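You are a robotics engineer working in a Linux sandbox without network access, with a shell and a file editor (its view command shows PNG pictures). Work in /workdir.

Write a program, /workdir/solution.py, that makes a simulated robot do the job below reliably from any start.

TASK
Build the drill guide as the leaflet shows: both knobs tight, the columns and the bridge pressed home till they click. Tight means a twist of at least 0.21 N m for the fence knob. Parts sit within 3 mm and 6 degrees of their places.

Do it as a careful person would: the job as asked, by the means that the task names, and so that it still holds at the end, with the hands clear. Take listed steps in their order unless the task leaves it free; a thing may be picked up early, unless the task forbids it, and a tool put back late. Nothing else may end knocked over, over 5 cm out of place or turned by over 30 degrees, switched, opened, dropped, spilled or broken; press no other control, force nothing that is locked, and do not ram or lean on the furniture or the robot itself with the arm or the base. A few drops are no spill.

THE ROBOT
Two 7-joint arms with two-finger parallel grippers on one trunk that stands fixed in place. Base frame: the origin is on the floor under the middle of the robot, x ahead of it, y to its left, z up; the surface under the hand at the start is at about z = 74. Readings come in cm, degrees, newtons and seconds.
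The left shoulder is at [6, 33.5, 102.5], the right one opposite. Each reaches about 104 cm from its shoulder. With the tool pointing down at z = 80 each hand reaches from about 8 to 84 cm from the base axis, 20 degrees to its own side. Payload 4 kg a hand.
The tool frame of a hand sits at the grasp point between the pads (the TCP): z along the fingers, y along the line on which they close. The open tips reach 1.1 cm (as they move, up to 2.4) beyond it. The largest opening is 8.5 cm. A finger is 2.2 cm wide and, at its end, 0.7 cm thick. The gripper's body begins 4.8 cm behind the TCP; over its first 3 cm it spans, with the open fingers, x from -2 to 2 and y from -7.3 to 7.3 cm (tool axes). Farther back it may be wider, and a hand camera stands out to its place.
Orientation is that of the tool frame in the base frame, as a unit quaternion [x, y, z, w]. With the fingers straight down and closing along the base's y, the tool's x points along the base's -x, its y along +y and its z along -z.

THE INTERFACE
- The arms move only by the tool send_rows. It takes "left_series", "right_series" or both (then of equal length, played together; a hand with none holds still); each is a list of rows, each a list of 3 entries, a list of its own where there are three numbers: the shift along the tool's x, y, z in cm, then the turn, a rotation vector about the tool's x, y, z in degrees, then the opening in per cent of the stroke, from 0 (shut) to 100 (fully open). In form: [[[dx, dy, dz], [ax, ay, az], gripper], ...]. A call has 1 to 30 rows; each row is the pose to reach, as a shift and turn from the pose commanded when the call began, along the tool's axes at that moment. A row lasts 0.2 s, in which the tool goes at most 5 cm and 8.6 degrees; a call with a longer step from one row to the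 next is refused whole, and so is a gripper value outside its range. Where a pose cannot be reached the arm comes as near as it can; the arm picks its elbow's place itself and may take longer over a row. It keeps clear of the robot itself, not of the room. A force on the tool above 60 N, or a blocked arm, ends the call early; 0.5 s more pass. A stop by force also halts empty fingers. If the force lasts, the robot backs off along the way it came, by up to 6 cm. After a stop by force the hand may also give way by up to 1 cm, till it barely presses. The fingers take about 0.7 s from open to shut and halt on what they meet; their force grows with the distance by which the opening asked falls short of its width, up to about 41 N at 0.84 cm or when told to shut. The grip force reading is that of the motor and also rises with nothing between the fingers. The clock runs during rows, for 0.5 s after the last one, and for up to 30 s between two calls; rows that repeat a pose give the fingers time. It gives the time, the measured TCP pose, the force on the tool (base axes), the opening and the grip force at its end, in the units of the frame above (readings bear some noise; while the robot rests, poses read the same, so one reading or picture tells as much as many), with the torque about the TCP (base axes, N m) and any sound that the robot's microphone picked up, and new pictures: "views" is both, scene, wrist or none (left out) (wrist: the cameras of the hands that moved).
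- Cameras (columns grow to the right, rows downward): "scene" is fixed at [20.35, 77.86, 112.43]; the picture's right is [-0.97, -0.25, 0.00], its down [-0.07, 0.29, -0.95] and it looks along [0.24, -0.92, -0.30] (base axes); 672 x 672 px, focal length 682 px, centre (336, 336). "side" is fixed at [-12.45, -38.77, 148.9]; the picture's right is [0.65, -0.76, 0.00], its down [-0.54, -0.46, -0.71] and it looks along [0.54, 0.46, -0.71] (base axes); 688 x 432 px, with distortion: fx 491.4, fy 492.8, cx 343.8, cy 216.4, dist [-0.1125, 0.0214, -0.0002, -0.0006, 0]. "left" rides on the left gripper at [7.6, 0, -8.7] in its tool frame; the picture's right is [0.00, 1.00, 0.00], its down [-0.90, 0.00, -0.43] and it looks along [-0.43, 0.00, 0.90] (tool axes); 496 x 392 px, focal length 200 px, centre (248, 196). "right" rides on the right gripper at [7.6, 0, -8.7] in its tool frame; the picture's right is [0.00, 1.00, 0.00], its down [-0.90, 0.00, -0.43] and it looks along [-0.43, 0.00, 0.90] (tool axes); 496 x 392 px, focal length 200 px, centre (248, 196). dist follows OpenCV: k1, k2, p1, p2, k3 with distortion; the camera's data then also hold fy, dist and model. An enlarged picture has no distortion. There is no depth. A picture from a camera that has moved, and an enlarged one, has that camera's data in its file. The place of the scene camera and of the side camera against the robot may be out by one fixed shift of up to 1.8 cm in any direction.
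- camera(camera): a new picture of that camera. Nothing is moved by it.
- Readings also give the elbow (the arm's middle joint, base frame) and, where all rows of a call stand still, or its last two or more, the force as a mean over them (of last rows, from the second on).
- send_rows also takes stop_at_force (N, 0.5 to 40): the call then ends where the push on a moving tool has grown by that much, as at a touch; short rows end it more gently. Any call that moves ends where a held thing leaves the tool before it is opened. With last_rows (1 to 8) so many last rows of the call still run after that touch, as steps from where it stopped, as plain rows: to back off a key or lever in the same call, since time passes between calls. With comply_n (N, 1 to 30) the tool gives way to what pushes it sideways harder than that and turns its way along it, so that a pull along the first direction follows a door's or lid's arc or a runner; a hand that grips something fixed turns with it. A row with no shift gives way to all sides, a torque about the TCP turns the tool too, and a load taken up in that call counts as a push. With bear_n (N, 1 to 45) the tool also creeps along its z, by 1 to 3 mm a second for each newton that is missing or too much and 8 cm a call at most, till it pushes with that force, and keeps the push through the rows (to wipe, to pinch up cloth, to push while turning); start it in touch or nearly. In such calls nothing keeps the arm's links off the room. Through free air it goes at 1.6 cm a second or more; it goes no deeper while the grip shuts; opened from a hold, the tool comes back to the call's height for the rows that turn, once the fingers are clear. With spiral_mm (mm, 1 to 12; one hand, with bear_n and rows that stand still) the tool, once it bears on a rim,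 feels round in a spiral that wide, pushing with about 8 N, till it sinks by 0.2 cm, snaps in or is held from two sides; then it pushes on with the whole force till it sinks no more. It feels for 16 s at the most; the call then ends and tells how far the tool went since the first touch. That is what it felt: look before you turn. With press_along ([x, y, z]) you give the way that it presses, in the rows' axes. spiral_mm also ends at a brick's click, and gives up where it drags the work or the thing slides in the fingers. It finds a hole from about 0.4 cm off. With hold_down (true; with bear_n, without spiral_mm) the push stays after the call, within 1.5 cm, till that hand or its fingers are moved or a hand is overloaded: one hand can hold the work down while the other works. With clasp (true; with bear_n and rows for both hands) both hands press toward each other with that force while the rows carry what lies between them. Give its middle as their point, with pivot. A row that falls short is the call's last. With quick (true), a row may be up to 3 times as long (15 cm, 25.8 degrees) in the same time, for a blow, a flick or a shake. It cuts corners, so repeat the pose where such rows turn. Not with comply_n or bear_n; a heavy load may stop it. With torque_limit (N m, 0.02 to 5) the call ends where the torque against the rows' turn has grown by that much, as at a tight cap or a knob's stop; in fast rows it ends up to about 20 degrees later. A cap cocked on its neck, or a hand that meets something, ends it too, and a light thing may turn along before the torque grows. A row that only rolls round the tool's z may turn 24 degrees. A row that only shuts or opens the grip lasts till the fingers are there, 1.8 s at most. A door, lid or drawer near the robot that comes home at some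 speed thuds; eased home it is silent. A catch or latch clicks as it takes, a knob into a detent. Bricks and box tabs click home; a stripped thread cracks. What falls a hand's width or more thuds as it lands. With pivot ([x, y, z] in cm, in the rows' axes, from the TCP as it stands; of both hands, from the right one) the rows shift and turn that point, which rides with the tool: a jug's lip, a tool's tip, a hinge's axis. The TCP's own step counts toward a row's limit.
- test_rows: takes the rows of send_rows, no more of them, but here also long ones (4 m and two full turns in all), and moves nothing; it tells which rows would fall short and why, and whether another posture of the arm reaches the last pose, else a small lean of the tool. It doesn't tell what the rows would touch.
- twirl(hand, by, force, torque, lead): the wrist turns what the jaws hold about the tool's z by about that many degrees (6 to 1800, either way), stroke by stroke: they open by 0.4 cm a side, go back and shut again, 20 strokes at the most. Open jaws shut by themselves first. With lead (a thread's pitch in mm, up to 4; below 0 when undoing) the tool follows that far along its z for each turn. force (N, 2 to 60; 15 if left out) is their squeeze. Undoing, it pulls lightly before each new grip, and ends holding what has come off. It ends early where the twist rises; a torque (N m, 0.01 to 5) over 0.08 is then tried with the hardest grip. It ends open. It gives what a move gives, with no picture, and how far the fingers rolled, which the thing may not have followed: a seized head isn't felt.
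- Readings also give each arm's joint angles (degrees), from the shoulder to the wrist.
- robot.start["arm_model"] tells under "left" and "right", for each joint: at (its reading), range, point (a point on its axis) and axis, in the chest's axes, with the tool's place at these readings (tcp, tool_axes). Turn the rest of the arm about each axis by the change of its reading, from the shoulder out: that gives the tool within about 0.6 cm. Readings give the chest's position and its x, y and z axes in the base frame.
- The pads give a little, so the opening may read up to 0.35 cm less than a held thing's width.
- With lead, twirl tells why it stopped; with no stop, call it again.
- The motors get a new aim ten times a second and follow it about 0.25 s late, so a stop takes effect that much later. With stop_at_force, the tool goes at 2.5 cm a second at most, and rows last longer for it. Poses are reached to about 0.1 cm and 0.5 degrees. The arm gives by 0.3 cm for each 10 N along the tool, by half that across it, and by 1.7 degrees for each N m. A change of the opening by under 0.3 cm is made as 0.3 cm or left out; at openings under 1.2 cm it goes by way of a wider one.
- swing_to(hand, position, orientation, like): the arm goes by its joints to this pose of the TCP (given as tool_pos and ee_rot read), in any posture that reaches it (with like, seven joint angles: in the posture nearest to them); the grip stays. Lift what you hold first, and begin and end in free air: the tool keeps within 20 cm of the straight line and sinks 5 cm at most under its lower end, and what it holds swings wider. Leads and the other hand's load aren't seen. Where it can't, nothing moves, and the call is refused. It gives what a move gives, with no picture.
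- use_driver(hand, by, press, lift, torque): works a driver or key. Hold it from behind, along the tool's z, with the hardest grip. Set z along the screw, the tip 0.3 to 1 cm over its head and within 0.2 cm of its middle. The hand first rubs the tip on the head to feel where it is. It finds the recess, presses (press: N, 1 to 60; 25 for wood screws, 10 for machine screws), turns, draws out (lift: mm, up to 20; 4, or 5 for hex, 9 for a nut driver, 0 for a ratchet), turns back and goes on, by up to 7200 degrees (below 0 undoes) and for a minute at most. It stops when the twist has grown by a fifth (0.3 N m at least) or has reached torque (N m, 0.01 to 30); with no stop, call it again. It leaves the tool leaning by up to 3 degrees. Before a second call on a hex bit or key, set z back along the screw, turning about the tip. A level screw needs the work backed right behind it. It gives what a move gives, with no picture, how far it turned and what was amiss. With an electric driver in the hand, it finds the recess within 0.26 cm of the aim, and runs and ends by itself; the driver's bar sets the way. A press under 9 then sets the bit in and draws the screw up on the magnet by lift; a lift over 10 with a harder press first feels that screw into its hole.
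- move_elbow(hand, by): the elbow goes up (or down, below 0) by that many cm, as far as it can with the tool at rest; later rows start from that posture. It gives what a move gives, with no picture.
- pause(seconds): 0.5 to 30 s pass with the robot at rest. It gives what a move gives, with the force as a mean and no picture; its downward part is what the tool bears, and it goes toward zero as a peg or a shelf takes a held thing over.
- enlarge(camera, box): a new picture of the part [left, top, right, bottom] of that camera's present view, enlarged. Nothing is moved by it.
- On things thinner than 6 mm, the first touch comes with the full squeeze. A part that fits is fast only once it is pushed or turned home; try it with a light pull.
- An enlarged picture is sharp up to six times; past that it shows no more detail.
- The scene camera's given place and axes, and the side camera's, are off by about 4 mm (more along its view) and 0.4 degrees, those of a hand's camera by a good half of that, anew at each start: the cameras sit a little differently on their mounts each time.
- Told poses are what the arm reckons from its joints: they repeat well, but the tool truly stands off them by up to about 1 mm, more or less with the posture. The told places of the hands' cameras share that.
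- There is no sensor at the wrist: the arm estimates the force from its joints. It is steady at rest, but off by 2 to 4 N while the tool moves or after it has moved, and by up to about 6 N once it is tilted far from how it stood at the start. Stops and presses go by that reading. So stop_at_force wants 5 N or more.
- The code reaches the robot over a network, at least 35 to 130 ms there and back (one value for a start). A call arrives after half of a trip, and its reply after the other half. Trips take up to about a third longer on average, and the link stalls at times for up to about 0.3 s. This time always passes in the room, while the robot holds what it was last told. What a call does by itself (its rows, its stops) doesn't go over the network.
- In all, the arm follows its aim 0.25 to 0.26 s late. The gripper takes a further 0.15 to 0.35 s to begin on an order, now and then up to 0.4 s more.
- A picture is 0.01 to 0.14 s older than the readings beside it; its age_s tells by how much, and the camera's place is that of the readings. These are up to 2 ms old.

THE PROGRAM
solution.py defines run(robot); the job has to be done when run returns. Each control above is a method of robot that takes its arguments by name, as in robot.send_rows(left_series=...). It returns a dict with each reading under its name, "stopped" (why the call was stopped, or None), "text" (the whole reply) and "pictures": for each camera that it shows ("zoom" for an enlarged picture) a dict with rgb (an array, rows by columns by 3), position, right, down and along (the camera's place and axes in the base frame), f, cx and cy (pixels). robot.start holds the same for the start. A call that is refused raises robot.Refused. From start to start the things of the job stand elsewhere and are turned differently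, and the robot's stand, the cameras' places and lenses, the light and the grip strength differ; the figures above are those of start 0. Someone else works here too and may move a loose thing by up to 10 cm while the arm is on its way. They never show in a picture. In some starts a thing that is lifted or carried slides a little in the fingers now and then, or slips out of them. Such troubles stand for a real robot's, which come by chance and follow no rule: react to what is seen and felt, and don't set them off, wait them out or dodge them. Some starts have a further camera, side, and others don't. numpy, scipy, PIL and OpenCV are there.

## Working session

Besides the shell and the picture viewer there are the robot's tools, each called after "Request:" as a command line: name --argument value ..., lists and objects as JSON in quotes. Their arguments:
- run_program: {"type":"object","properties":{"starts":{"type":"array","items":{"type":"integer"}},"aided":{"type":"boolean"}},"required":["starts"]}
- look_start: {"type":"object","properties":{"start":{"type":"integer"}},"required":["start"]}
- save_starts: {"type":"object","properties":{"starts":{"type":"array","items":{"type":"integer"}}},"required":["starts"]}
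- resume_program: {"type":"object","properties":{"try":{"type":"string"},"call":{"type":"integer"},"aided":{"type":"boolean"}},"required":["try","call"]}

Start 0 reads:
clock: 0.0
left_tool_pos: [48.61, 24.35, 103.81]
left_ee_rot: [0.0, 1.0, 0.0, 0.0]
left_force: [0.0, 0.0, 0.0]
left_moment: [0.0, 0.0, 0.0]
left_gripper_width: 8.5
left_grip_force: 0.0
left_joint angles: [-4.1, 19.7, -21.9, 85.5, 7.4, 76.3, 161.7]
left_elbow: [19.8, 34.6, 142.21]
right_tool_pos: [49.82, -21.92, 102.13]
right_ee_rot: [0.0, 1.0, -0.001, 0.002]
right_force: [0.0, 0.0, 0.0]
right_moment: [0.0, 0.0, 0.0]
right_gripper_width: 8.5
right_grip_force: 0.0
right_joint angles: [-22.5, 33.0, -61.7, 84.0, 29.2, 80.2, 139.8]
right_elbow: [26.39, -42.4, 138.08]
chest position: [-0.0, -0.01, 102.49]
chest axes: [[1.0, 0.0004, 0.0], [-0.0004, 1.0, 0.0], [0.0, 0.0, 1.0]]
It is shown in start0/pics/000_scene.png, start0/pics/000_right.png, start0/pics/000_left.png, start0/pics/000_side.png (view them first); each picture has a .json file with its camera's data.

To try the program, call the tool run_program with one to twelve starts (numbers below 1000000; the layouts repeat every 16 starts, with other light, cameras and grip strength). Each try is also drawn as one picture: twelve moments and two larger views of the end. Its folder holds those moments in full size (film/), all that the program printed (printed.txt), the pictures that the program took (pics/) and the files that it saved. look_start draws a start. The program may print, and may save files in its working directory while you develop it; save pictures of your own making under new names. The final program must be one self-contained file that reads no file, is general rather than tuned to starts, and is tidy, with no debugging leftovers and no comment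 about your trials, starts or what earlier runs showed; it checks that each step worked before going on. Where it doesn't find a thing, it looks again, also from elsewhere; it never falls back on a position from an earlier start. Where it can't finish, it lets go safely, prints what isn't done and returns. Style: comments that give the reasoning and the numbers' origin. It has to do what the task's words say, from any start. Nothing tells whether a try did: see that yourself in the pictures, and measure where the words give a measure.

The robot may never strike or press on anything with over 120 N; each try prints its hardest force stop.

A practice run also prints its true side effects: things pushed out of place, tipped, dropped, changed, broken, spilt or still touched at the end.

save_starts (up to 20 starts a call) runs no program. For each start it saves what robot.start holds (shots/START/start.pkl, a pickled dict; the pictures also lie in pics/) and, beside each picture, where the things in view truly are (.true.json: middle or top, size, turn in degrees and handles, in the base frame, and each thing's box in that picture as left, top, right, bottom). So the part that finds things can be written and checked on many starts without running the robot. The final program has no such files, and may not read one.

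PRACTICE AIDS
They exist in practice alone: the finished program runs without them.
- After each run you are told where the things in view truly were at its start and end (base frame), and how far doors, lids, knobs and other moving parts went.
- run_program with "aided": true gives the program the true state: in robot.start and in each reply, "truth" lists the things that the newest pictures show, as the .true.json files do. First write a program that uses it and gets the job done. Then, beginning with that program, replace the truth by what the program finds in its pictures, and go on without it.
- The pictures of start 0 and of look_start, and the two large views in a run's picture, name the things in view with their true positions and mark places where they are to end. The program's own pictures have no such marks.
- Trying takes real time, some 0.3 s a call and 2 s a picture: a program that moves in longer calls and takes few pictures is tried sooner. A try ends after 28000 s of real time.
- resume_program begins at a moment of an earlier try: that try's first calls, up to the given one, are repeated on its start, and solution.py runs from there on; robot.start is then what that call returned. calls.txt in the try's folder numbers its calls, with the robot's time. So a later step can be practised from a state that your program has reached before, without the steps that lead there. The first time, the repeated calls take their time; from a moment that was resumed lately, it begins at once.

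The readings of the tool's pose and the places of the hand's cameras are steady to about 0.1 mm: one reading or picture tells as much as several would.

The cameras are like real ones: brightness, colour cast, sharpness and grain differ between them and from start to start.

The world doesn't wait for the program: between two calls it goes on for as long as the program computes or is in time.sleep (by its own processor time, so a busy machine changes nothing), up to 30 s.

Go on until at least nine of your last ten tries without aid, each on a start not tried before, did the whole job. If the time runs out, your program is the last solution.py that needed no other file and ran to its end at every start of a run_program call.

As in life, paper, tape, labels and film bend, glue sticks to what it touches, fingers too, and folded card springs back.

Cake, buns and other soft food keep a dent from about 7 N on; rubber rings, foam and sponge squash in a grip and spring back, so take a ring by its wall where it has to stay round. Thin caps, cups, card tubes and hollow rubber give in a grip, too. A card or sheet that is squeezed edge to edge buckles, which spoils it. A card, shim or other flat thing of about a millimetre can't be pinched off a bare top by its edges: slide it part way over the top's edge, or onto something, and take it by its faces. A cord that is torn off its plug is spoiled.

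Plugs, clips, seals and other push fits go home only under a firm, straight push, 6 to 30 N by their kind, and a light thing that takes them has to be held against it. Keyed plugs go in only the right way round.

```bash
cd /workdir; ls -laR . | head -50; cat start0/pics/*.json; nproc; free -g; python3 --version
```

```text
.:
total 16
drwxr-xr-x  4 agent agent 4096 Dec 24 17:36 .
drwxr-xr-x 22 root  root  4096 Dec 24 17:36 ..
drwxr-xr-x  2 agent agent 4096 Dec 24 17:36 pics
drwxr-xr-x  3 agent agent 4096 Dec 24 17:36 start0

./pics:
total 8
drwxr-xr-x 2 agent agent 4096 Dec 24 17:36 .
drwxr-xr-x 4 agent agent 4096 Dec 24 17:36 ..

./start0:
total 12
drwxr-xr-x 3 agent agent 4096 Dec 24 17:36 .
drwxr-xr-x 4 agent agent 4096 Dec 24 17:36 ..
drwxr-xr-x 2 agent agent 4096 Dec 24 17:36 pics

./start0/pics:
total 1668
drwxr-xr-x 2 agent agent   4096 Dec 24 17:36 .
drwxr-xr-x 3 agent agent   4096 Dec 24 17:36 ..
-rw-r--r-- 1 agent agent    193 Jan  1  1970 000_left.json
-rw-r--r-- 1 agent agent 290184 Jan  1  1970 000_left.png
-rw-r--r-- 1 agent agent    195 Jan  1  1970 000_right.json
-rw-r--r-- 1 agent agent 324344 Jan  1  1970 000_right.png
-rw-r--r-- 1 agent agent    197 Jan  1  1970 000_scene.json
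-rw-r--r-- 1 agent agent 603410 Jan  1  1970 000_scene.png
-rw-r--r-- 1 agent agent    277 Jan  1  1970 000_side.json
-rw-r--r-- 1 agent agent 457430 Jan  1  1970 000_side.png
{"position": [41.06, 24.31, 112.58], "right": [0.0001, 1.0, 0.0008], "down": [0.9022, -0.0005, 0.4314], "along": [0.4314, 0.0006, -0.9022], "f": 200.2, "cx": 248.0, "cy": 196.0, "age_s": 0.107}{"position": [42.17, -21.93, 110.82], "right": [0.0001, 1.0, -0.0003], "down": [0.9008, 0.0002, 0.4342], "along": [0.4342, -0.0004, -0.9008], "f": 200.2, "cx": 248.0, "cy": 196.0, "age_s": 0.124}{"position": [20.35, 77.86, 112.43], "right": [-0.9691, -0.2466, 0.0], "down": [-0.0739, 0.2903, -0.9541], "along": [0.2353, -0.9246, -0.2995], "f": 682.3, "cx": 336.0, "cy": 336.0, "age_s": 0.108}{"position": [-12.45, -38.77, 148.9], "right": [0.6453, -0.7639, 0.0], "down": [-0.5414, -0.4574, -0.7055], "along": [0.5389, 0.4553, -0.7087], "f": 491.4, "cx": 343.8, "cy": 216.4, "fy": 492.8, "dist": [-0.1125, 0.0214, -0.0002, -0.0006, 0], "model": "radial", "age_s": 0.124}2
               total        used        free      shared  buff/cache   available
Mem:               3           0           3           0           0           3
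Swap:              0           0           0
Python 3.13.15
```

View /workdir/start0/pics/000_scene.png

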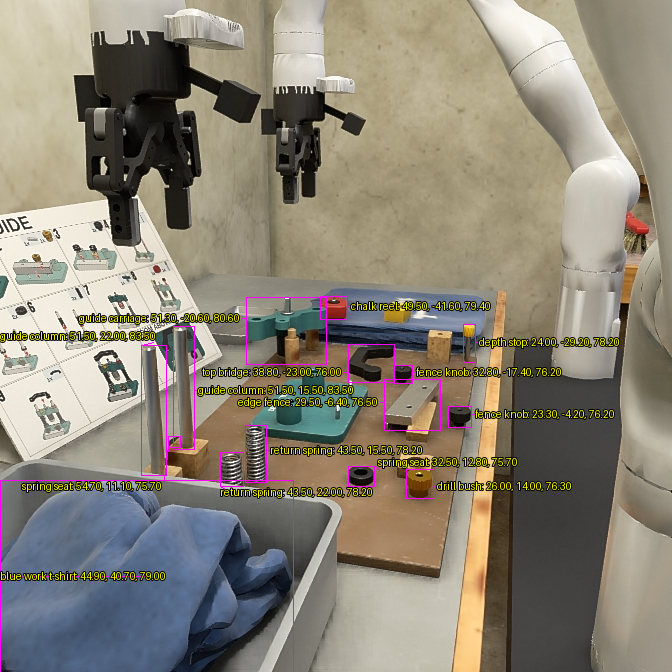

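View /workdir/start0/pics/000_right.png

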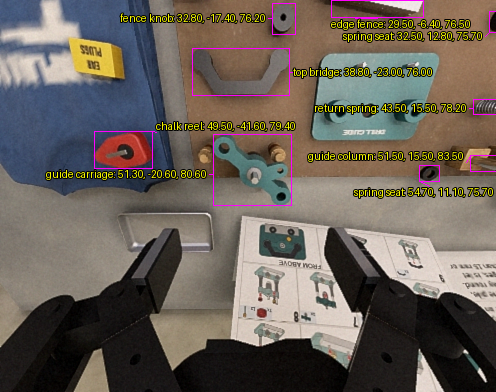

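View /workdir/start0/pics/000_left.png

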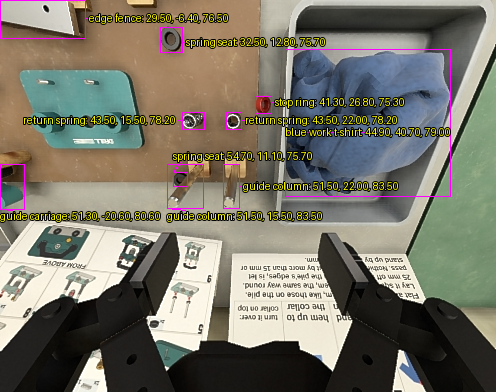

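View /workdir/start0/pics/000_side.png

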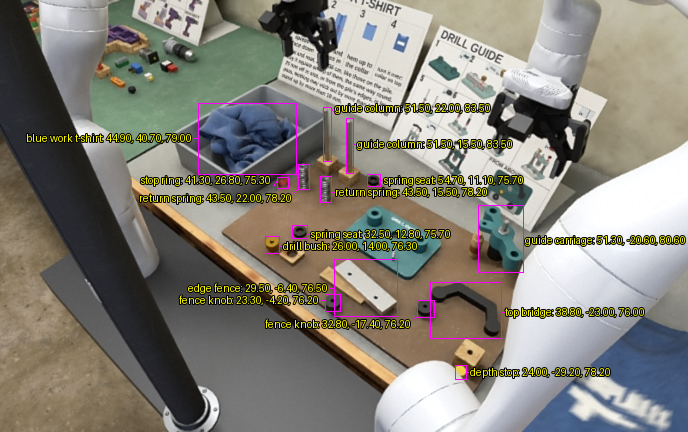

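Request:
save_starts --starts '[0,1,2,3,4,5,6,7,8,9,10,11,12,13,14,15]'

```text
shots/0: start.pkl, pics/000_scene.true.json, pics/000_right.true.json, pics/000_left.true.json, pics/000_side.true.json
shots/1: start.pkl, pics/000_scene.true.json, pics/000_right.true.json, pics/000_left.true.json, pics/000_side.true.json
shots/2: start.pkl, pics/000_scene.true.json, pics/000_right.true.json, pics/000_left.true.json, pics/000_side.true.json
shots/3: start.pkl, pics/000_scene.true.json, pics/000_right.true.json, pics/000_left.true.json, pics/000_side.true.json
shots/4: start.pkl, pics/000_scene.true.json, pics/000_right.true.json, pics/000_left.true.json, pics/000_side.true.json
shots/5: start.pkl, pics/000_scene.true.json, pics/000_right.true.json, pics/000_left.true.json, pics/000_side.true.json
shots/6: start.pkl, pics/000_scene.true.json, pics/000_right.true.json, pics/000_left.true.json, pics/000_side.true.json
shots/7: start.pkl, pics/000_scene.true.json, pics/000_right.true.json, pics/000_left.true.json, pics/000_side.true.json
shots/8: start.pkl, pics/000_scene.true.json, pics/000_right.true.json, pics/000_left.true.json, pics/000_side.true.json
shots/9: start.pkl, pics/000_scene.true.json, pics/000_right.true.json, pics/000_left.true.json, pics/000_side.true.json
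shots/10: start.pkl, pics/000_scene.true.json, pics/000_right.true.json, pics/000_left.true.json, pics/000_side.true.json
shots/11: start.pkl, pics/000_scene.true.json, pics/000_right.true.json, pics/000_left.true.json, pics/000_side.true.json
shots/12: start.pkl, pics/000_scene.true.json, pics/000_right.true.json, pics/000_left.true.json, pics/000_side.true.json
shots/13: start.pkl, pics/000_scene.true.json, pics/000_right.true.json, pics/000_left.true.json, pics/000_side.true.json
shots/14: start.pkl, pics/000_scene.true.json, pics/000_right.true.json, pics/000_left.true.json, pics/000_side.true.json
shots/15: start.pkl, pics/000_scene.true.json, pics/000_right.true.json, pics/000_left.true.json, pics/000_side.true.json
```

```bash
cd /workdir; ls -R shots | head -40; ls pics | head; cat shots/0/pics/*scene.true.json
```

```text
shots:
0
1
10
11
12
13
14
15
2
3
4
5
6
7
8
9

shots/0:
pics
start.pkl

shots/0/pics:
000_left.json
000_left.png
000_left.true.json
000_right.json
000_right.png
000_right.true.json
000_scene.json
000_scene.png
000_scene.true.json
000_side.json
000_side.png
000_side.true.json

shots/1:
pics
start.pkl

{"time_s": 0.0, "things": [{"name": "drill bush", "centre": [26.0, 14.0, 76.3], "size": [2.7, 2.6, 2.2], "yaw": -54.0, "tilt": 0, "foot_top_z": [75.2, 77.4], "box": [406, 469, 433, 498]}, {"name": "edge fence", "centre": [29.5, -6.4, 76.5], "size": [13.0, 3.6, 2.2], "yaw": 81.0, "tilt": 4, "foot_top_z": [75.2, 77.8], "box": [384, 379, 440, 430]}, {"name": "spring seat", "centre": [54.7, 11.1, 75.7], "size": [2.8, 2.7, 1.0], "yaw": 157.0, "tilt": 0, "foot_top_z": [75.2, 76.2], "box": [168, 436, 180, 447]}, {"name": "return spring", "centre": [43.5, 22.0, 78.2], "size": [2.1, 2.0, 6.0], "yaw": -90.0, "tilt": 0, "foot_top_z": [75.2, 81.2], "box": [220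, 452, 243, 486]}, {"name": "spring seat", "centre": [32.5, 12.8, 75.7], "size": [2.8, 2.7, 1.0], "yaw": -161.0, "tilt": 0, "foot_top_z": [75.2, 76.2], "box": [348, 466, 374, 486]}, {"name": "return spring", "centre": [43.5, 15.5, 78.2], "size": [2.1, 2.0, 6.0], "yaw": -90.0, "tilt": 0, "foot_top_z": [75.2, 81.2], "box": [245, 425, 266, 482]}, {"name": "guide carriage", "centre": [51.3, -20.6, 80.6], "size": [14.0, 5.9, 10.8], "yaw": -132.0, "tilt": 0, "foot_top_z": [75.2, 86.0], "box": [246, 297, 326, 364]}, {"name": "depth stop", "centre": [24.0, -29.2, 78.2], "size": [1.8, 1.8, 6.0], "yaw": -76.0, "tilt": 0, "foot_top_z": [75.2, 81.2], "box": [463, 324, 475, 362]}, {"name": "stop ring", "centre": [41.3, 26.8, 75.3], "size": [2.6, 2.5, 1.2], "yaw": -107.0, "tilt": 41, "foot_top_z": [73.8, 76.8]}, {"name": "fence knob", "centre": [32.8, -17.4, 76.2], "size": [2.9, 2.8, 2.1], "yaw": 13.0, "tilt": 0, "foot_top_z": [75.2, 77.3], "box": [393, 365, 412, 383]}, {"name": "guide column", "centre": [51.5, 22.0, 83.5], "size": [1.4, 1.4, 16.6], "yaw": 90.0, "tilt": 0, "foot_top_z": [75.2, 91.8], "box": [141, 345, 166, 475]}, {"name": "fence knob", "centre": [23.3, -4.2, 76.2], "size": [2.9, 2.8, 2.1], "yaw": 46.0, "tilt": 0, "foot_top_z": [75.2, 77.3], "box": [448, 406, 471, 427]}, {"name": "guide column", "centre": [51.5, 15.5, 83.5], "size": [1.4, 1.4, 16.6], "yaw": 90.0, "tilt": 0, "foot_top_z": [75.2, 91.8], "box": [173, 326, 194, 449]}, {"name": "top bridge", "centre": [38.8, -23.0, 76.0], "size": [13.7, 5.6, 1.6], "yaw": -90.0, "tilt": 0, "foot_top_z": [75.2, 76.8], "box": [348, 344, 394, 382]}, {"name": "chalk reel", "centre": [49.5, -41.6, 79.4], "size": [7.8, 4.8, 3.0], "yaw": -78.0, "tilt": 0, "foot_top_z": [77.9, 80.9], "box": [320, 296, 347, 319]}, {"name": "blue work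 t-shirt", "centre": [44.9, 40.7, 79.0], "corners": [[34.6, 31.2, 75.9], [54.4, 32.6, 74.9], [56.7, 45.3, 75.3], [36.2, 49.3, 81.1]], "top_z": 88.5, "own_corners": [[40.6, 30.8, 74.6], [42.4, 34.0, 74.5], [48.9, 31.0, 77.4], [47.4, 31.0, 74.8]], "lies_open": 0.12, "neck": [47.0, 46.6, 82.2], "box": [0, 480, 293, 672]}]}
```

```bash
cd /workdir; cat > show_truth.py <<'E'
import json,glob,sys,pickle
for s in map(int,sys.argv[1:]):
    seen={}
    for f in sorted(glob.glob(f'shots/{s}/pics/*.true.json')):
        for t in json.load(open(f))['things']:
            seen[(t['name'],tuple(t.get('centre',[])))]=t
    d=pickle.load(open(f'shots/{s}/start.pkl','rb'))
    print('START',s,d['left_tool_pos'],d['right_tool_pos'],list(d['pictures']))
    for k in sorted(seen):
        t=seen[k]; print('  ',t['name'],t.get('centre'),t.get('size'),t.get('yaw'),t.get('tilt'),t.get('foot_top_z'),{a:b for a,b in t.items() if a not in('name','centre','size','yaw','tilt','foot_top_z','box','corners','own_corners')})
E
python3 show_truth.py 0 1 2 3 4 5; python3 -c "
import pickle
d=pickle.load(open('shots/0/start.pkl','rb'))
for k,v in d.items():
    if k!='pictures': print(k,v)
print({k:(v if k!='rgb' else v.shape) for k,v in d['pictures']['left'].items()})
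"
```

```text
START 0 [48.61, 24.35, 103.81] [49.82, -21.92, 102.13] ['scene', 'right', 'left', 'side']
   blue work t-shirt [44.9, 40.7, 79.0] None None None None {'top_z': 88.5, 'lies_open': 0.12, 'neck': [47.0, 46.6, 82.2]}
   chalk reel [49.5, -41.6, 79.4] [7.8, 4.8, 3.0] -78.0 0 [77.9, 80.9] {}
   depth stop [24.0, -29.2, 78.2] [1.8, 1.8, 6.0] -76.0 0 [75.2, 81.2] {}
   drill bush [26.0, 14.0, 76.3] [2.7, 2.6, 2.2] -54.0 0 [75.2, 77.4] {}
   edge fence [29.5, -6.4, 76.5] [13.0, 3.6, 2.2] 81.0 4 [75.2, 77.8] {}
   fence knob [23.3, -4.2, 76.2] [2.9, 2.8, 2.1] 46.0 0 [75.2, 77.3] {}
   fence knob [32.8, -17.4, 76.2] [2.9, 2.8, 2.1] 13.0 0 [75.2, 77.3] {}
   guide carriage [51.3, -20.6, 80.6] [14.0, 5.9, 10.8] -132.0 0 [75.2, 86.0] {}
   guide column [51.5, 15.5, 83.5] [1.4, 1.4, 16.6] 90.0 0 [75.2, 91.8] {}
   guide column [51.5, 22.0, 83.5] [1.4, 1.4, 16.6] 90.0 0 [75.2, 91.8] {}
   return spring [43.5, 15.5, 78.2] [2.1, 2.0, 6.0] -90.0 0 [75.2, 81.2] {}
   return spring [43.5, 22.0, 78.2] [2.1, 2.0, 6.0] -90.0 0 [75.2, 81.2] {}
   spring seat [32.5, 12.8, 75.7] [2.8, 2.7, 1.0] -161.0 0 [75.2, 76.2] {}
   spring seat [54.7, 11.1, 75.7] [2.8, 2.7, 1.0] 157.0 0 [75.2, 76.2] {}
   stop ring [41.3, 26.8, 75.3] [2.6, 2.5, 1.2] -107.0 41 [73.8, 76.8] {}
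   top bridge [38.8, -23.0, 76.0] [13.7, 5.6, 1.6] -90.0 0 [75.2, 76.8] {}
START 1 [47.57, 26.23, 106.69] [45.08, -8.88, 103.37] ['scene', 'right', 'left', 'side']
   depth stop [32.2, -20.2, 78.2] [1.8, 1.8, 6.0] -147.0 0 [75.2, 81.2] {}
   drill bush [27.9, 11.6, 76.3] [2.7, 2.6, 2.2] -171.0 0 [75.2, 77.4] {}
   edge fence [32.6, 2.0, 76.5] [13.0, 3.6, 2.2] -90.0 0 [75.4, 77.6] {}
   fence knob [37.4, -16.0, 76.2] [2.9, 2.8, 2.1] 162.0 0 [75.2, 77.3] {}
   fence knob [57.6, 4.2, 76.2] [2.9, 2.8, 2.1] -129.0 0 [75.2, 77.3] {}
   guide base [47.5, 2.0, 77.1] [17.0, 12.0, 3.8] -90.0 0 [75.2, 79.0] {}
   guide carriage [59.2, -20.2, 80.6] [14.0, 5.9, 10.8] -94.0 0 [75.2, 86.0] {}
   guide column [56.5, 20.5, 83.5] [1.4, 1.4, 16.6] 90.0 0 [75.2, 91.8] {}
   guide column [56.5, 27.0, 83.5] [1.4, 1.4, 16.6] 90.0 0 [75.2, 91.8] {}
   guide parts board [44.0, 2.0, 78.0] [58.0, 33.0, 8.0] -90.0 0 [74.0, 82.0] {}
   return spring [45.4, 25.2, 78.2] [2.1, 2.0, 6.0] 41.0 0 [75.2, 81.2] {}
   return spring [48.5, 20.5, 78.2] [2.1, 2.0, 6.0] -90.0 0 [75.2, 81.2] {}
   spring seat [30.9, 31.6, 75.3] [2.8, 2.7, 1.0] 153.0 46 [73.6, 77.0] {}
   spring seat [39.8, 29.8, 75.7] [2.8, 2.7, 1.0] 14.0 0 [75.2, 76.2] {}
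   stop ring [39.2, 17.0, 75.8] [2.6, 2.5, 1.2] -16.0 0 [75.2, 76.4] {}
   top bridge [43.8, -18.0, 76.0] [13.7, 5.6, 1.6] -90.0 0 [75.2, 76.8] {}
START 2 [47.63, 26.14, 104.81] [50.22, -20.62, 105.54] ['scene', 'right', 'left', 'side']
   blue work t-shirt [44.9, 40.7, 79.0] None None None None {'top_z': 88.5, 'lies_open': 0.12, 'neck': [47.0, 46.6, 82.2]}
   depth stop [23.1, -5.8, 78.2] [1.8, 1.8, 6.0] -135.0 0 [75.2, 81.2] {}
   drill bush [32.0, 6.6, 76.3] [2.7, 2.6, 2.2] -147.0 0 [75.2, 77.4] {}
   edge fence [27.6, -3.0, 76.5] [13.0, 3.6, 2.2] -90.0 0 [75.4, 77.6] {}
   fence knob [31.0, -13.4, 76.2] [2.9, 2.8, 2.1] 166.0 0 [75.2, 77.3] {}
   fence knob [31.8, -22.9, 76.2] [2.9, 2.8, 2.1] -35.0 0 [75.2, 77.3] {}
   grey laundry tub [45.5, 41.0, 78.2] [23.0, 30.0, 8.5] -90.0 0 [74.0, 82.5] {}
   guide carriage [49.1, -23.0, 81.0] [14.0, 5.9, 10.8] -90.0 0 [75.6, 86.4] {}
   guide column [51.5, 15.5, 83.5] [1.4, 1.4, 16.6] 90.0 0 [75.2, 91.8] {}
   guide column [51.5, 22.0, 83.5] [1.4, 1.4, 16.6] 90.0 0 [75.2, 91.8] {}
   return spring [39.5, 22.0, 78.2] [2.1, 2.0, 6.0] -113.0 0 [75.2, 81.2] {}
   return spring [41.7, 14.4, 78.2] [2.1, 2.0, 6.0] -88.0 0 [75.2, 81.2] {}
   spring seat [47.8, 23.6, 75.7] [2.8, 2.7, 1.0] -172.0 0 [75.2, 76.2] {}
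   spring seat [56.5, 4.7, 75.2] [2.8, 2.7, 1.0] 176.0 32 [74.0, 76.4] {}
   stop ring [23.8, 21.1, 75.8] [2.6, 2.5, 1.2] -59.0 0 [75.2, 76.4] {}
   top bridge [38.8, -23.0, 76.0] [13.7, 5.6, 1.6] -90.0 0 [75.2, 76.8] {}
START 3 [46.56, 27.97, 103.15] [44.0, -13.38, 109.66] ['scene', 'right', 'left', 'side']
   blue work t-shirt [49.9, 40.6, 79.0] None None None None {'top_z': 88.5, 'lies_open': 0.12, 'neck': [52.0, 46.5, 82.2]}
   depth stop [35.8, -20.0, 78.2] [1.8, 1.8, 6.0] -125.0 0 [75.2, 81.2] {}
   drill bush [36.0, 22.0, 76.3] [2.7, 2.6, 2.2] -150.0 0 [75.2, 77.4] {}
   edge fence [32.6, -3.0, 76.5] [13.0, 3.6, 2.2] -90.0 0 [75.4, 77.6] {}
   fence knob [30.1, -21.4, 76.2] [2.9, 2.8, 2.1] 63.0 0 [75.2, 77.3] {}
   fence knob [32.5, -12.7, 76.2] [2.9, 2.8, 2.1] 72.0 0 [75.2, 77.3] {}
   grey laundry tub [50.5, 41.0, 78.2] [23.0, 30.0, 8.5] -90.0 0 [74.0, 82.5] {}
   guide carriage [72.4, -17.2, 75.9] [14.0, 5.9, 10.8] 102.0 75 [70.2, 81.6] {}
   guide column [56.5, 15.5, 83.5] [1.4, 1.4, 16.6] 90.0 0 [75.2, 91.8] {}
   guide column [56.5, 22.0, 83.5] [1.4, 1.4, 16.6] 90.0 0 [75.2, 91.8] {}
   return spring [45.1, 23.9, 78.2] [2.1, 2.0, 6.0] 47.0 0 [75.2, 81.2] {}
   return spring [48.5, 15.5, 78.2] [2.1, 2.0, 6.0] -90.0 0 [75.2, 81.2] {}
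   spring seat [57.2, 11.3, 75.7] [2.8, 2.7, 1.0] -172.0 0 [75.2, 76.2] {}
   spring seat [61.0, 1.3, 75.4] [2.8, 2.7, 1.0] -51.0 46 [73.6, 77.1] {}
   stop ring [27.9, 18.1, 75.8] [2.6, 2.5, 1.2] -76.0 0 [75.2, 76.4] {}
   top bridge [48.1, -23.4, 76.0] [13.7, 5.6, 1.6] 109.0 0 [75.2, 76.8] {}
START 4 [43.19, 33.03, 108.76] [44.93, -9.75, 104.58] ['scene', 'right', 'left', 'side']
   depth stop [35.6, -1.6, 78.2] [1.8, 1.8, 6.0] -64.0 0 [75.2, 81.2] {}
   drill bush [40.2, 11.9, 76.3] [2.7, 2.6, 2.2] -128.0 3 [75.2, 77.5] {}
   earplug box [47.5, -31.5, 79.1] [5.0, 3.6, 2.4] -98.0 0 [77.9, 80.3] {}
   edge fence [34.2, 7.7, 75.8] [13.0, 3.6, 2.2] 91.0 18 [74.2, 77.4] {}
   fence knob [33.6, -9.3, 76.2] [2.9, 2.8, 2.1] -165.0 0 [75.2, 77.3] {}
   fence knob [57.3, -17.9, 76.2] [2.9, 2.8, 2.1] -169.0 0 [75.2, 77.3] {}
   guide base [52.5, 7.0, 77.1] [17.0, 12.0, 3.8] -90.0 0 [75.2, 79.0] {}
   guide carriage [65.6, -14.6, 80.6] [14.0, 5.9, 10.8] 109.0 0 [75.2, 86.0] {}
   guide column [61.5, 25.5, 83.5] [1.4, 1.4, 16.6] 90.0 0 [75.2, 91.8] {}
   guide column [61.5, 32.0, 83.5] [1.4, 1.4, 16.6] 90.0 0 [75.2, 91.8] {}
   return spring [49.5, 30.2, 78.2] [2.1, 2.0, 6.0] 68.0 0 [75.2, 81.2] {}
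   return spring [55.9, 33.7, 78.2] [2.1, 2.0, 6.0] 63.0 0 [75.2, 81.2] {}
   spring seat [47.1, 35.3, 75.7] [2.8, 2.7, 1.0] -23.0 0 [75.2, 76.2] {}
   spring seat [49.0, 22.0, 75.7] [2.8, 2.7, 1.0] 137.0 0 [75.2, 76.2] {}
   stop ring [41.6, 21.7, 75.8] [2.6, 2.5, 1.2] 12.0 0 [75.2, 76.4] {}
   top bridge [48.8, -13.0, 76.0] [13.7, 5.6, 1.6] -90.0 0 [75.2, 76.8] {}
START 5 [50.44, 20.26, 104.78] [43.57, -14.73, 108.51] ['scene', 'right', 'left', 'side']
   blue work t-shirt [49.9, 40.7, 79.0] None None None None {'top_z': 88.4, 'lies_open': 0.12, 'neck': [52.0, 46.7, 82.2]}
   depth stop [28.3, -14.5, 78.2] [1.8, 1.8, 6.0] 156.0 0 [75.2, 81.2] {}
   drill bush [54.4, 28.4, 75.3] [2.7, 2.6, 2.2] 0.0 90 [73.5, 77.1] {}
   edge fence [32.6, -3.0, 76.5] [13.0, 3.6, 2.2] -90.0 0 [75.4, 77.6] {}
   fence knob [58.7, -10.2, 76.2] [2.9, 2.8, 2.1] -14.0 0 [75.2, 77.3] {}
   fence knob [60.2, -2.8, 76.2] [2.9, 2.8, 2.1] -47.0 0 [75.2, 77.3] {}
   guide base [47.5, -3.0, 77.1] [17.0, 12.0, 3.8] -90.0 0 [75.2, 79.0] {}
   guide carriage [54.1, -23.0, 81.0] [14.0, 5.9, 10.8] -90.0 0 [75.6, 86.4] {}
   guide column [56.5, 15.5, 83.5] [1.4, 1.4, 16.6] 90.0 0 [75.2, 91.8] {}
   guide column [56.5, 22.0, 83.5] [1.4, 1.4, 16.6] 90.0 0 [75.2, 91.8] {}
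   return spring [45.9, 18.9, 78.2] [2.1, 2.0, 6.0] 140.0 0 [75.2, 81.2] {}
   return spring [50.8, 20.3, 78.2] [2.1, 2.0, 6.0] 16.0 0 [75.2, 81.2] {}
   spring seat [37.1, 7.0, 75.7] [2.8, 2.7, 1.0] 80.0 0 [75.2, 76.2] {}
   spring seat [58.8, 8.5, 75.7] [2.8, 2.7, 1.0] 113.0 0 [75.2, 76.2] {}
   stop ring [36.6, 23.1, 75.8] [2.6, 2.5, 1.2] -128.0 0 [75.2, 76.4] {}
   top bridge [43.8, -23.0, 76.0] [13.7, 5.6, 1.6] -90.0 0 [75.2, 76.8] {}
stopped None
text clock: 0.0
left_tool_pos: [48.61, 24.35, 103.81]
left_ee_rot: [0.0, 1.0, 0.0, 0.0]
left_force: [0.0, 0.0, 0.0]
left_moment: [0.0, 0.0, 0.0]
left_gripper_width: 8.5
left_grip_force: 0.0
left_joint angles: [-4.1, 19.7, -21.9, 85.5, 7.4, 76.3, 161.7]
left_elbow: [19.8, 34.6, 142.21]
right_tool_pos: [49.82, -21.92, 102.13]
right_ee_rot: [0.0, 1.0, -0.001, 0.002]
right_force: [0.0, 0.0, 0.0]
right_moment: [0.0, 0.0, 0.0]
right_gripper_width: 8.5
right_grip_force: 0.0
right_joint angles: [-22.5, 33.0, -61.7, 84.0, 29.2, 80.2, 139.8]
right_elbow: [26.39, -42.4, 138.08]
chest position: [-0.0, -0.01, 102.49]
chest axes: [[1.0, 0.0004, 0.0], [-0.0004, 1.0, 0.0], [0.0, 0.0, 1.0]]
clock 0.0
left_tool_pos [48.61, 24.35, 103.81]
left_ee_rot [0.0, 1.0, 0.0, 0.0]
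left_force [0.0, 0.0, 0.0]
left_moment [0.0, 0.0, 0.0]
left_gripper_width 8.5
left_grip_force 0.0
left_joint angles [-4.1, 19.7, -21.9, 85.5, 7.4, 76.3, 161.7]
left_elbow [19.8, 34.6, 142.21]
right_tool_pos [49.82, -21.92, 102.13]
right_ee_rot [0.0, 1.0, -0.001, 0.002]
right_force [0.0, 0.0, 0.0]
right_moment [0.0, 0.0, 0.0]
right_gripper_width 8.5
right_grip_force 0.0
right_joint angles [-22.5, 33.0, -61.7, 84.0, 29.2, 80.2, 139.8]
right_elbow [26.39, -42.4, 138.08]
chest position [-0.0, -0.01, 102.49]
chest axes [[1.0, 0.0004, 0.0], [-0.0004, 1.0, 0.0], [0.0, 0.0, 1.0]]
arm_model {'left': {'at': [-4.14, 19.67, -21.91, 85.54, 7.43, 76.26, 161.66], 'range': [[-175.0, 175.0], [-126.0, 126.0], [-175.0, 175.0], [2.0, 145.0], [-175.0, 175.0], [-117.0, 117.0], [-175.0, 175.0]], 'point': [[6.0, 33.0, -12.84], [5.96, 33.54, 0.0], [12.98, 34.68, 19.81], [19.86, 34.59, 39.7], [38.89, 27.6, 34.82], [48.65, 24.33, 32.29], [48.63, 24.32, 15.55]], 'axis': [[0.0, 0.0, -1.0], [-0.0721, 0.9974, 0.0], [0.3358, 0.0243, 0.9416], [0.2836, 0.9507, -0.1257], [0.9216, -0.3064, -0.2381], [0.3155, 0.9489, 0.0], [-0.0007, 0.0002, -1.0]], 'slides': [False, False, False, False, False, False, False], 'tcp': [48.62, 24.32, 1.34], 'tool_axes': [[-1.0, 0.0008, 0.0007], [0.0008, 1.0, 0.0002], [-0.0007, 0.0002, -1.0]]}, 'right': {'at': [-22.47, 32.98, -61.68, 83.99, 29.23, 80.19, 139.77], 'range': [[-175.0, 175.0], [-126.0, 126.0], [-175.0, 175.0], [2.0, 145.0], [-175.0, 175.0], [-117.0, 117.0], [-175.0, 175.0]], 'point': [[6.0, -33.0, -12.84], [5.79, -33.5, 0.0], [16.13, -38.46, 17.65], [26.4, -42.38, 35.6], [41.77, -28.67, 32.38], [49.74, -21.92, 30.59], [49.77, -21.92, 13.85]], 'axis': [[0.0, 0.0, 1.0], [0.3822, 0.9241, 0.0], [-0.503, 0.208, -0.8389], [-0.501, 0.7207, 0.4792], [-0.753, -0.6359, 0.169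], [-0.6455, 0.7637, -0.0025], [-0.0027, 0.001, 1.0]], 'slides': [False, False, False, False, False, False, False], 'tcp': [49.81, -21.93, -0.36], 'tool_axes': [[-1.0, 0.0005, -0.0027], [0.0005, 1.0, -0.001], [0.0027, -0.001, -1.0]]}}
{'position': array([ 41.06,  24.31, 112.58]), 'right': array([1.e-04, 1.e+00, 8.e-04]), 'down': array([ 9.022e-01, -5.000e-04,  4.314e-01]), 'along': array([ 4.314e-01,  6.000e-04, -9.022e-01]), 'f': 200.2, 'cx': 248.0, 'cy': 196.0, 'age_s': 0.107, 'rgb': (392, 496, 3)}
```

```bash
cd /workdir; python3 -c "
from PIL import Image
W=Image.new('RGB',(4*504,4*504))
for s in range(16):
    W.paste(Image.open(f'shots/{s}/pics/000_scene.png').resize((504,504)),((s%4)*504,(s//4)*504))
W.save('m_scene.png')
W=Image.new('RGB',(4*496,4*392))
for s in range(8):
    W.paste(Image.open(f'shots/{s}/pics/000_right.png'),((s%2)*992,(s//2)*392))
    W.paste(Image.open(f'shots/{s}/pics/000_left.png'),((s%2)*992+496,(s//2)*392))
W.save('m_w0.png')
for s in range(8):
    W.paste(Image.open(f'shots/{s+8}/pics/000_right.png'),((s%2)*992,(s//2)*392))
    W.paste(Image.open(f'shots/{s+8}/pics/000_left.png'),((s%2)*992+496,(s//2)*392))
W.save('m_w1.png')
"; pip list 2>/dev/null
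```

```text
(no output)
```

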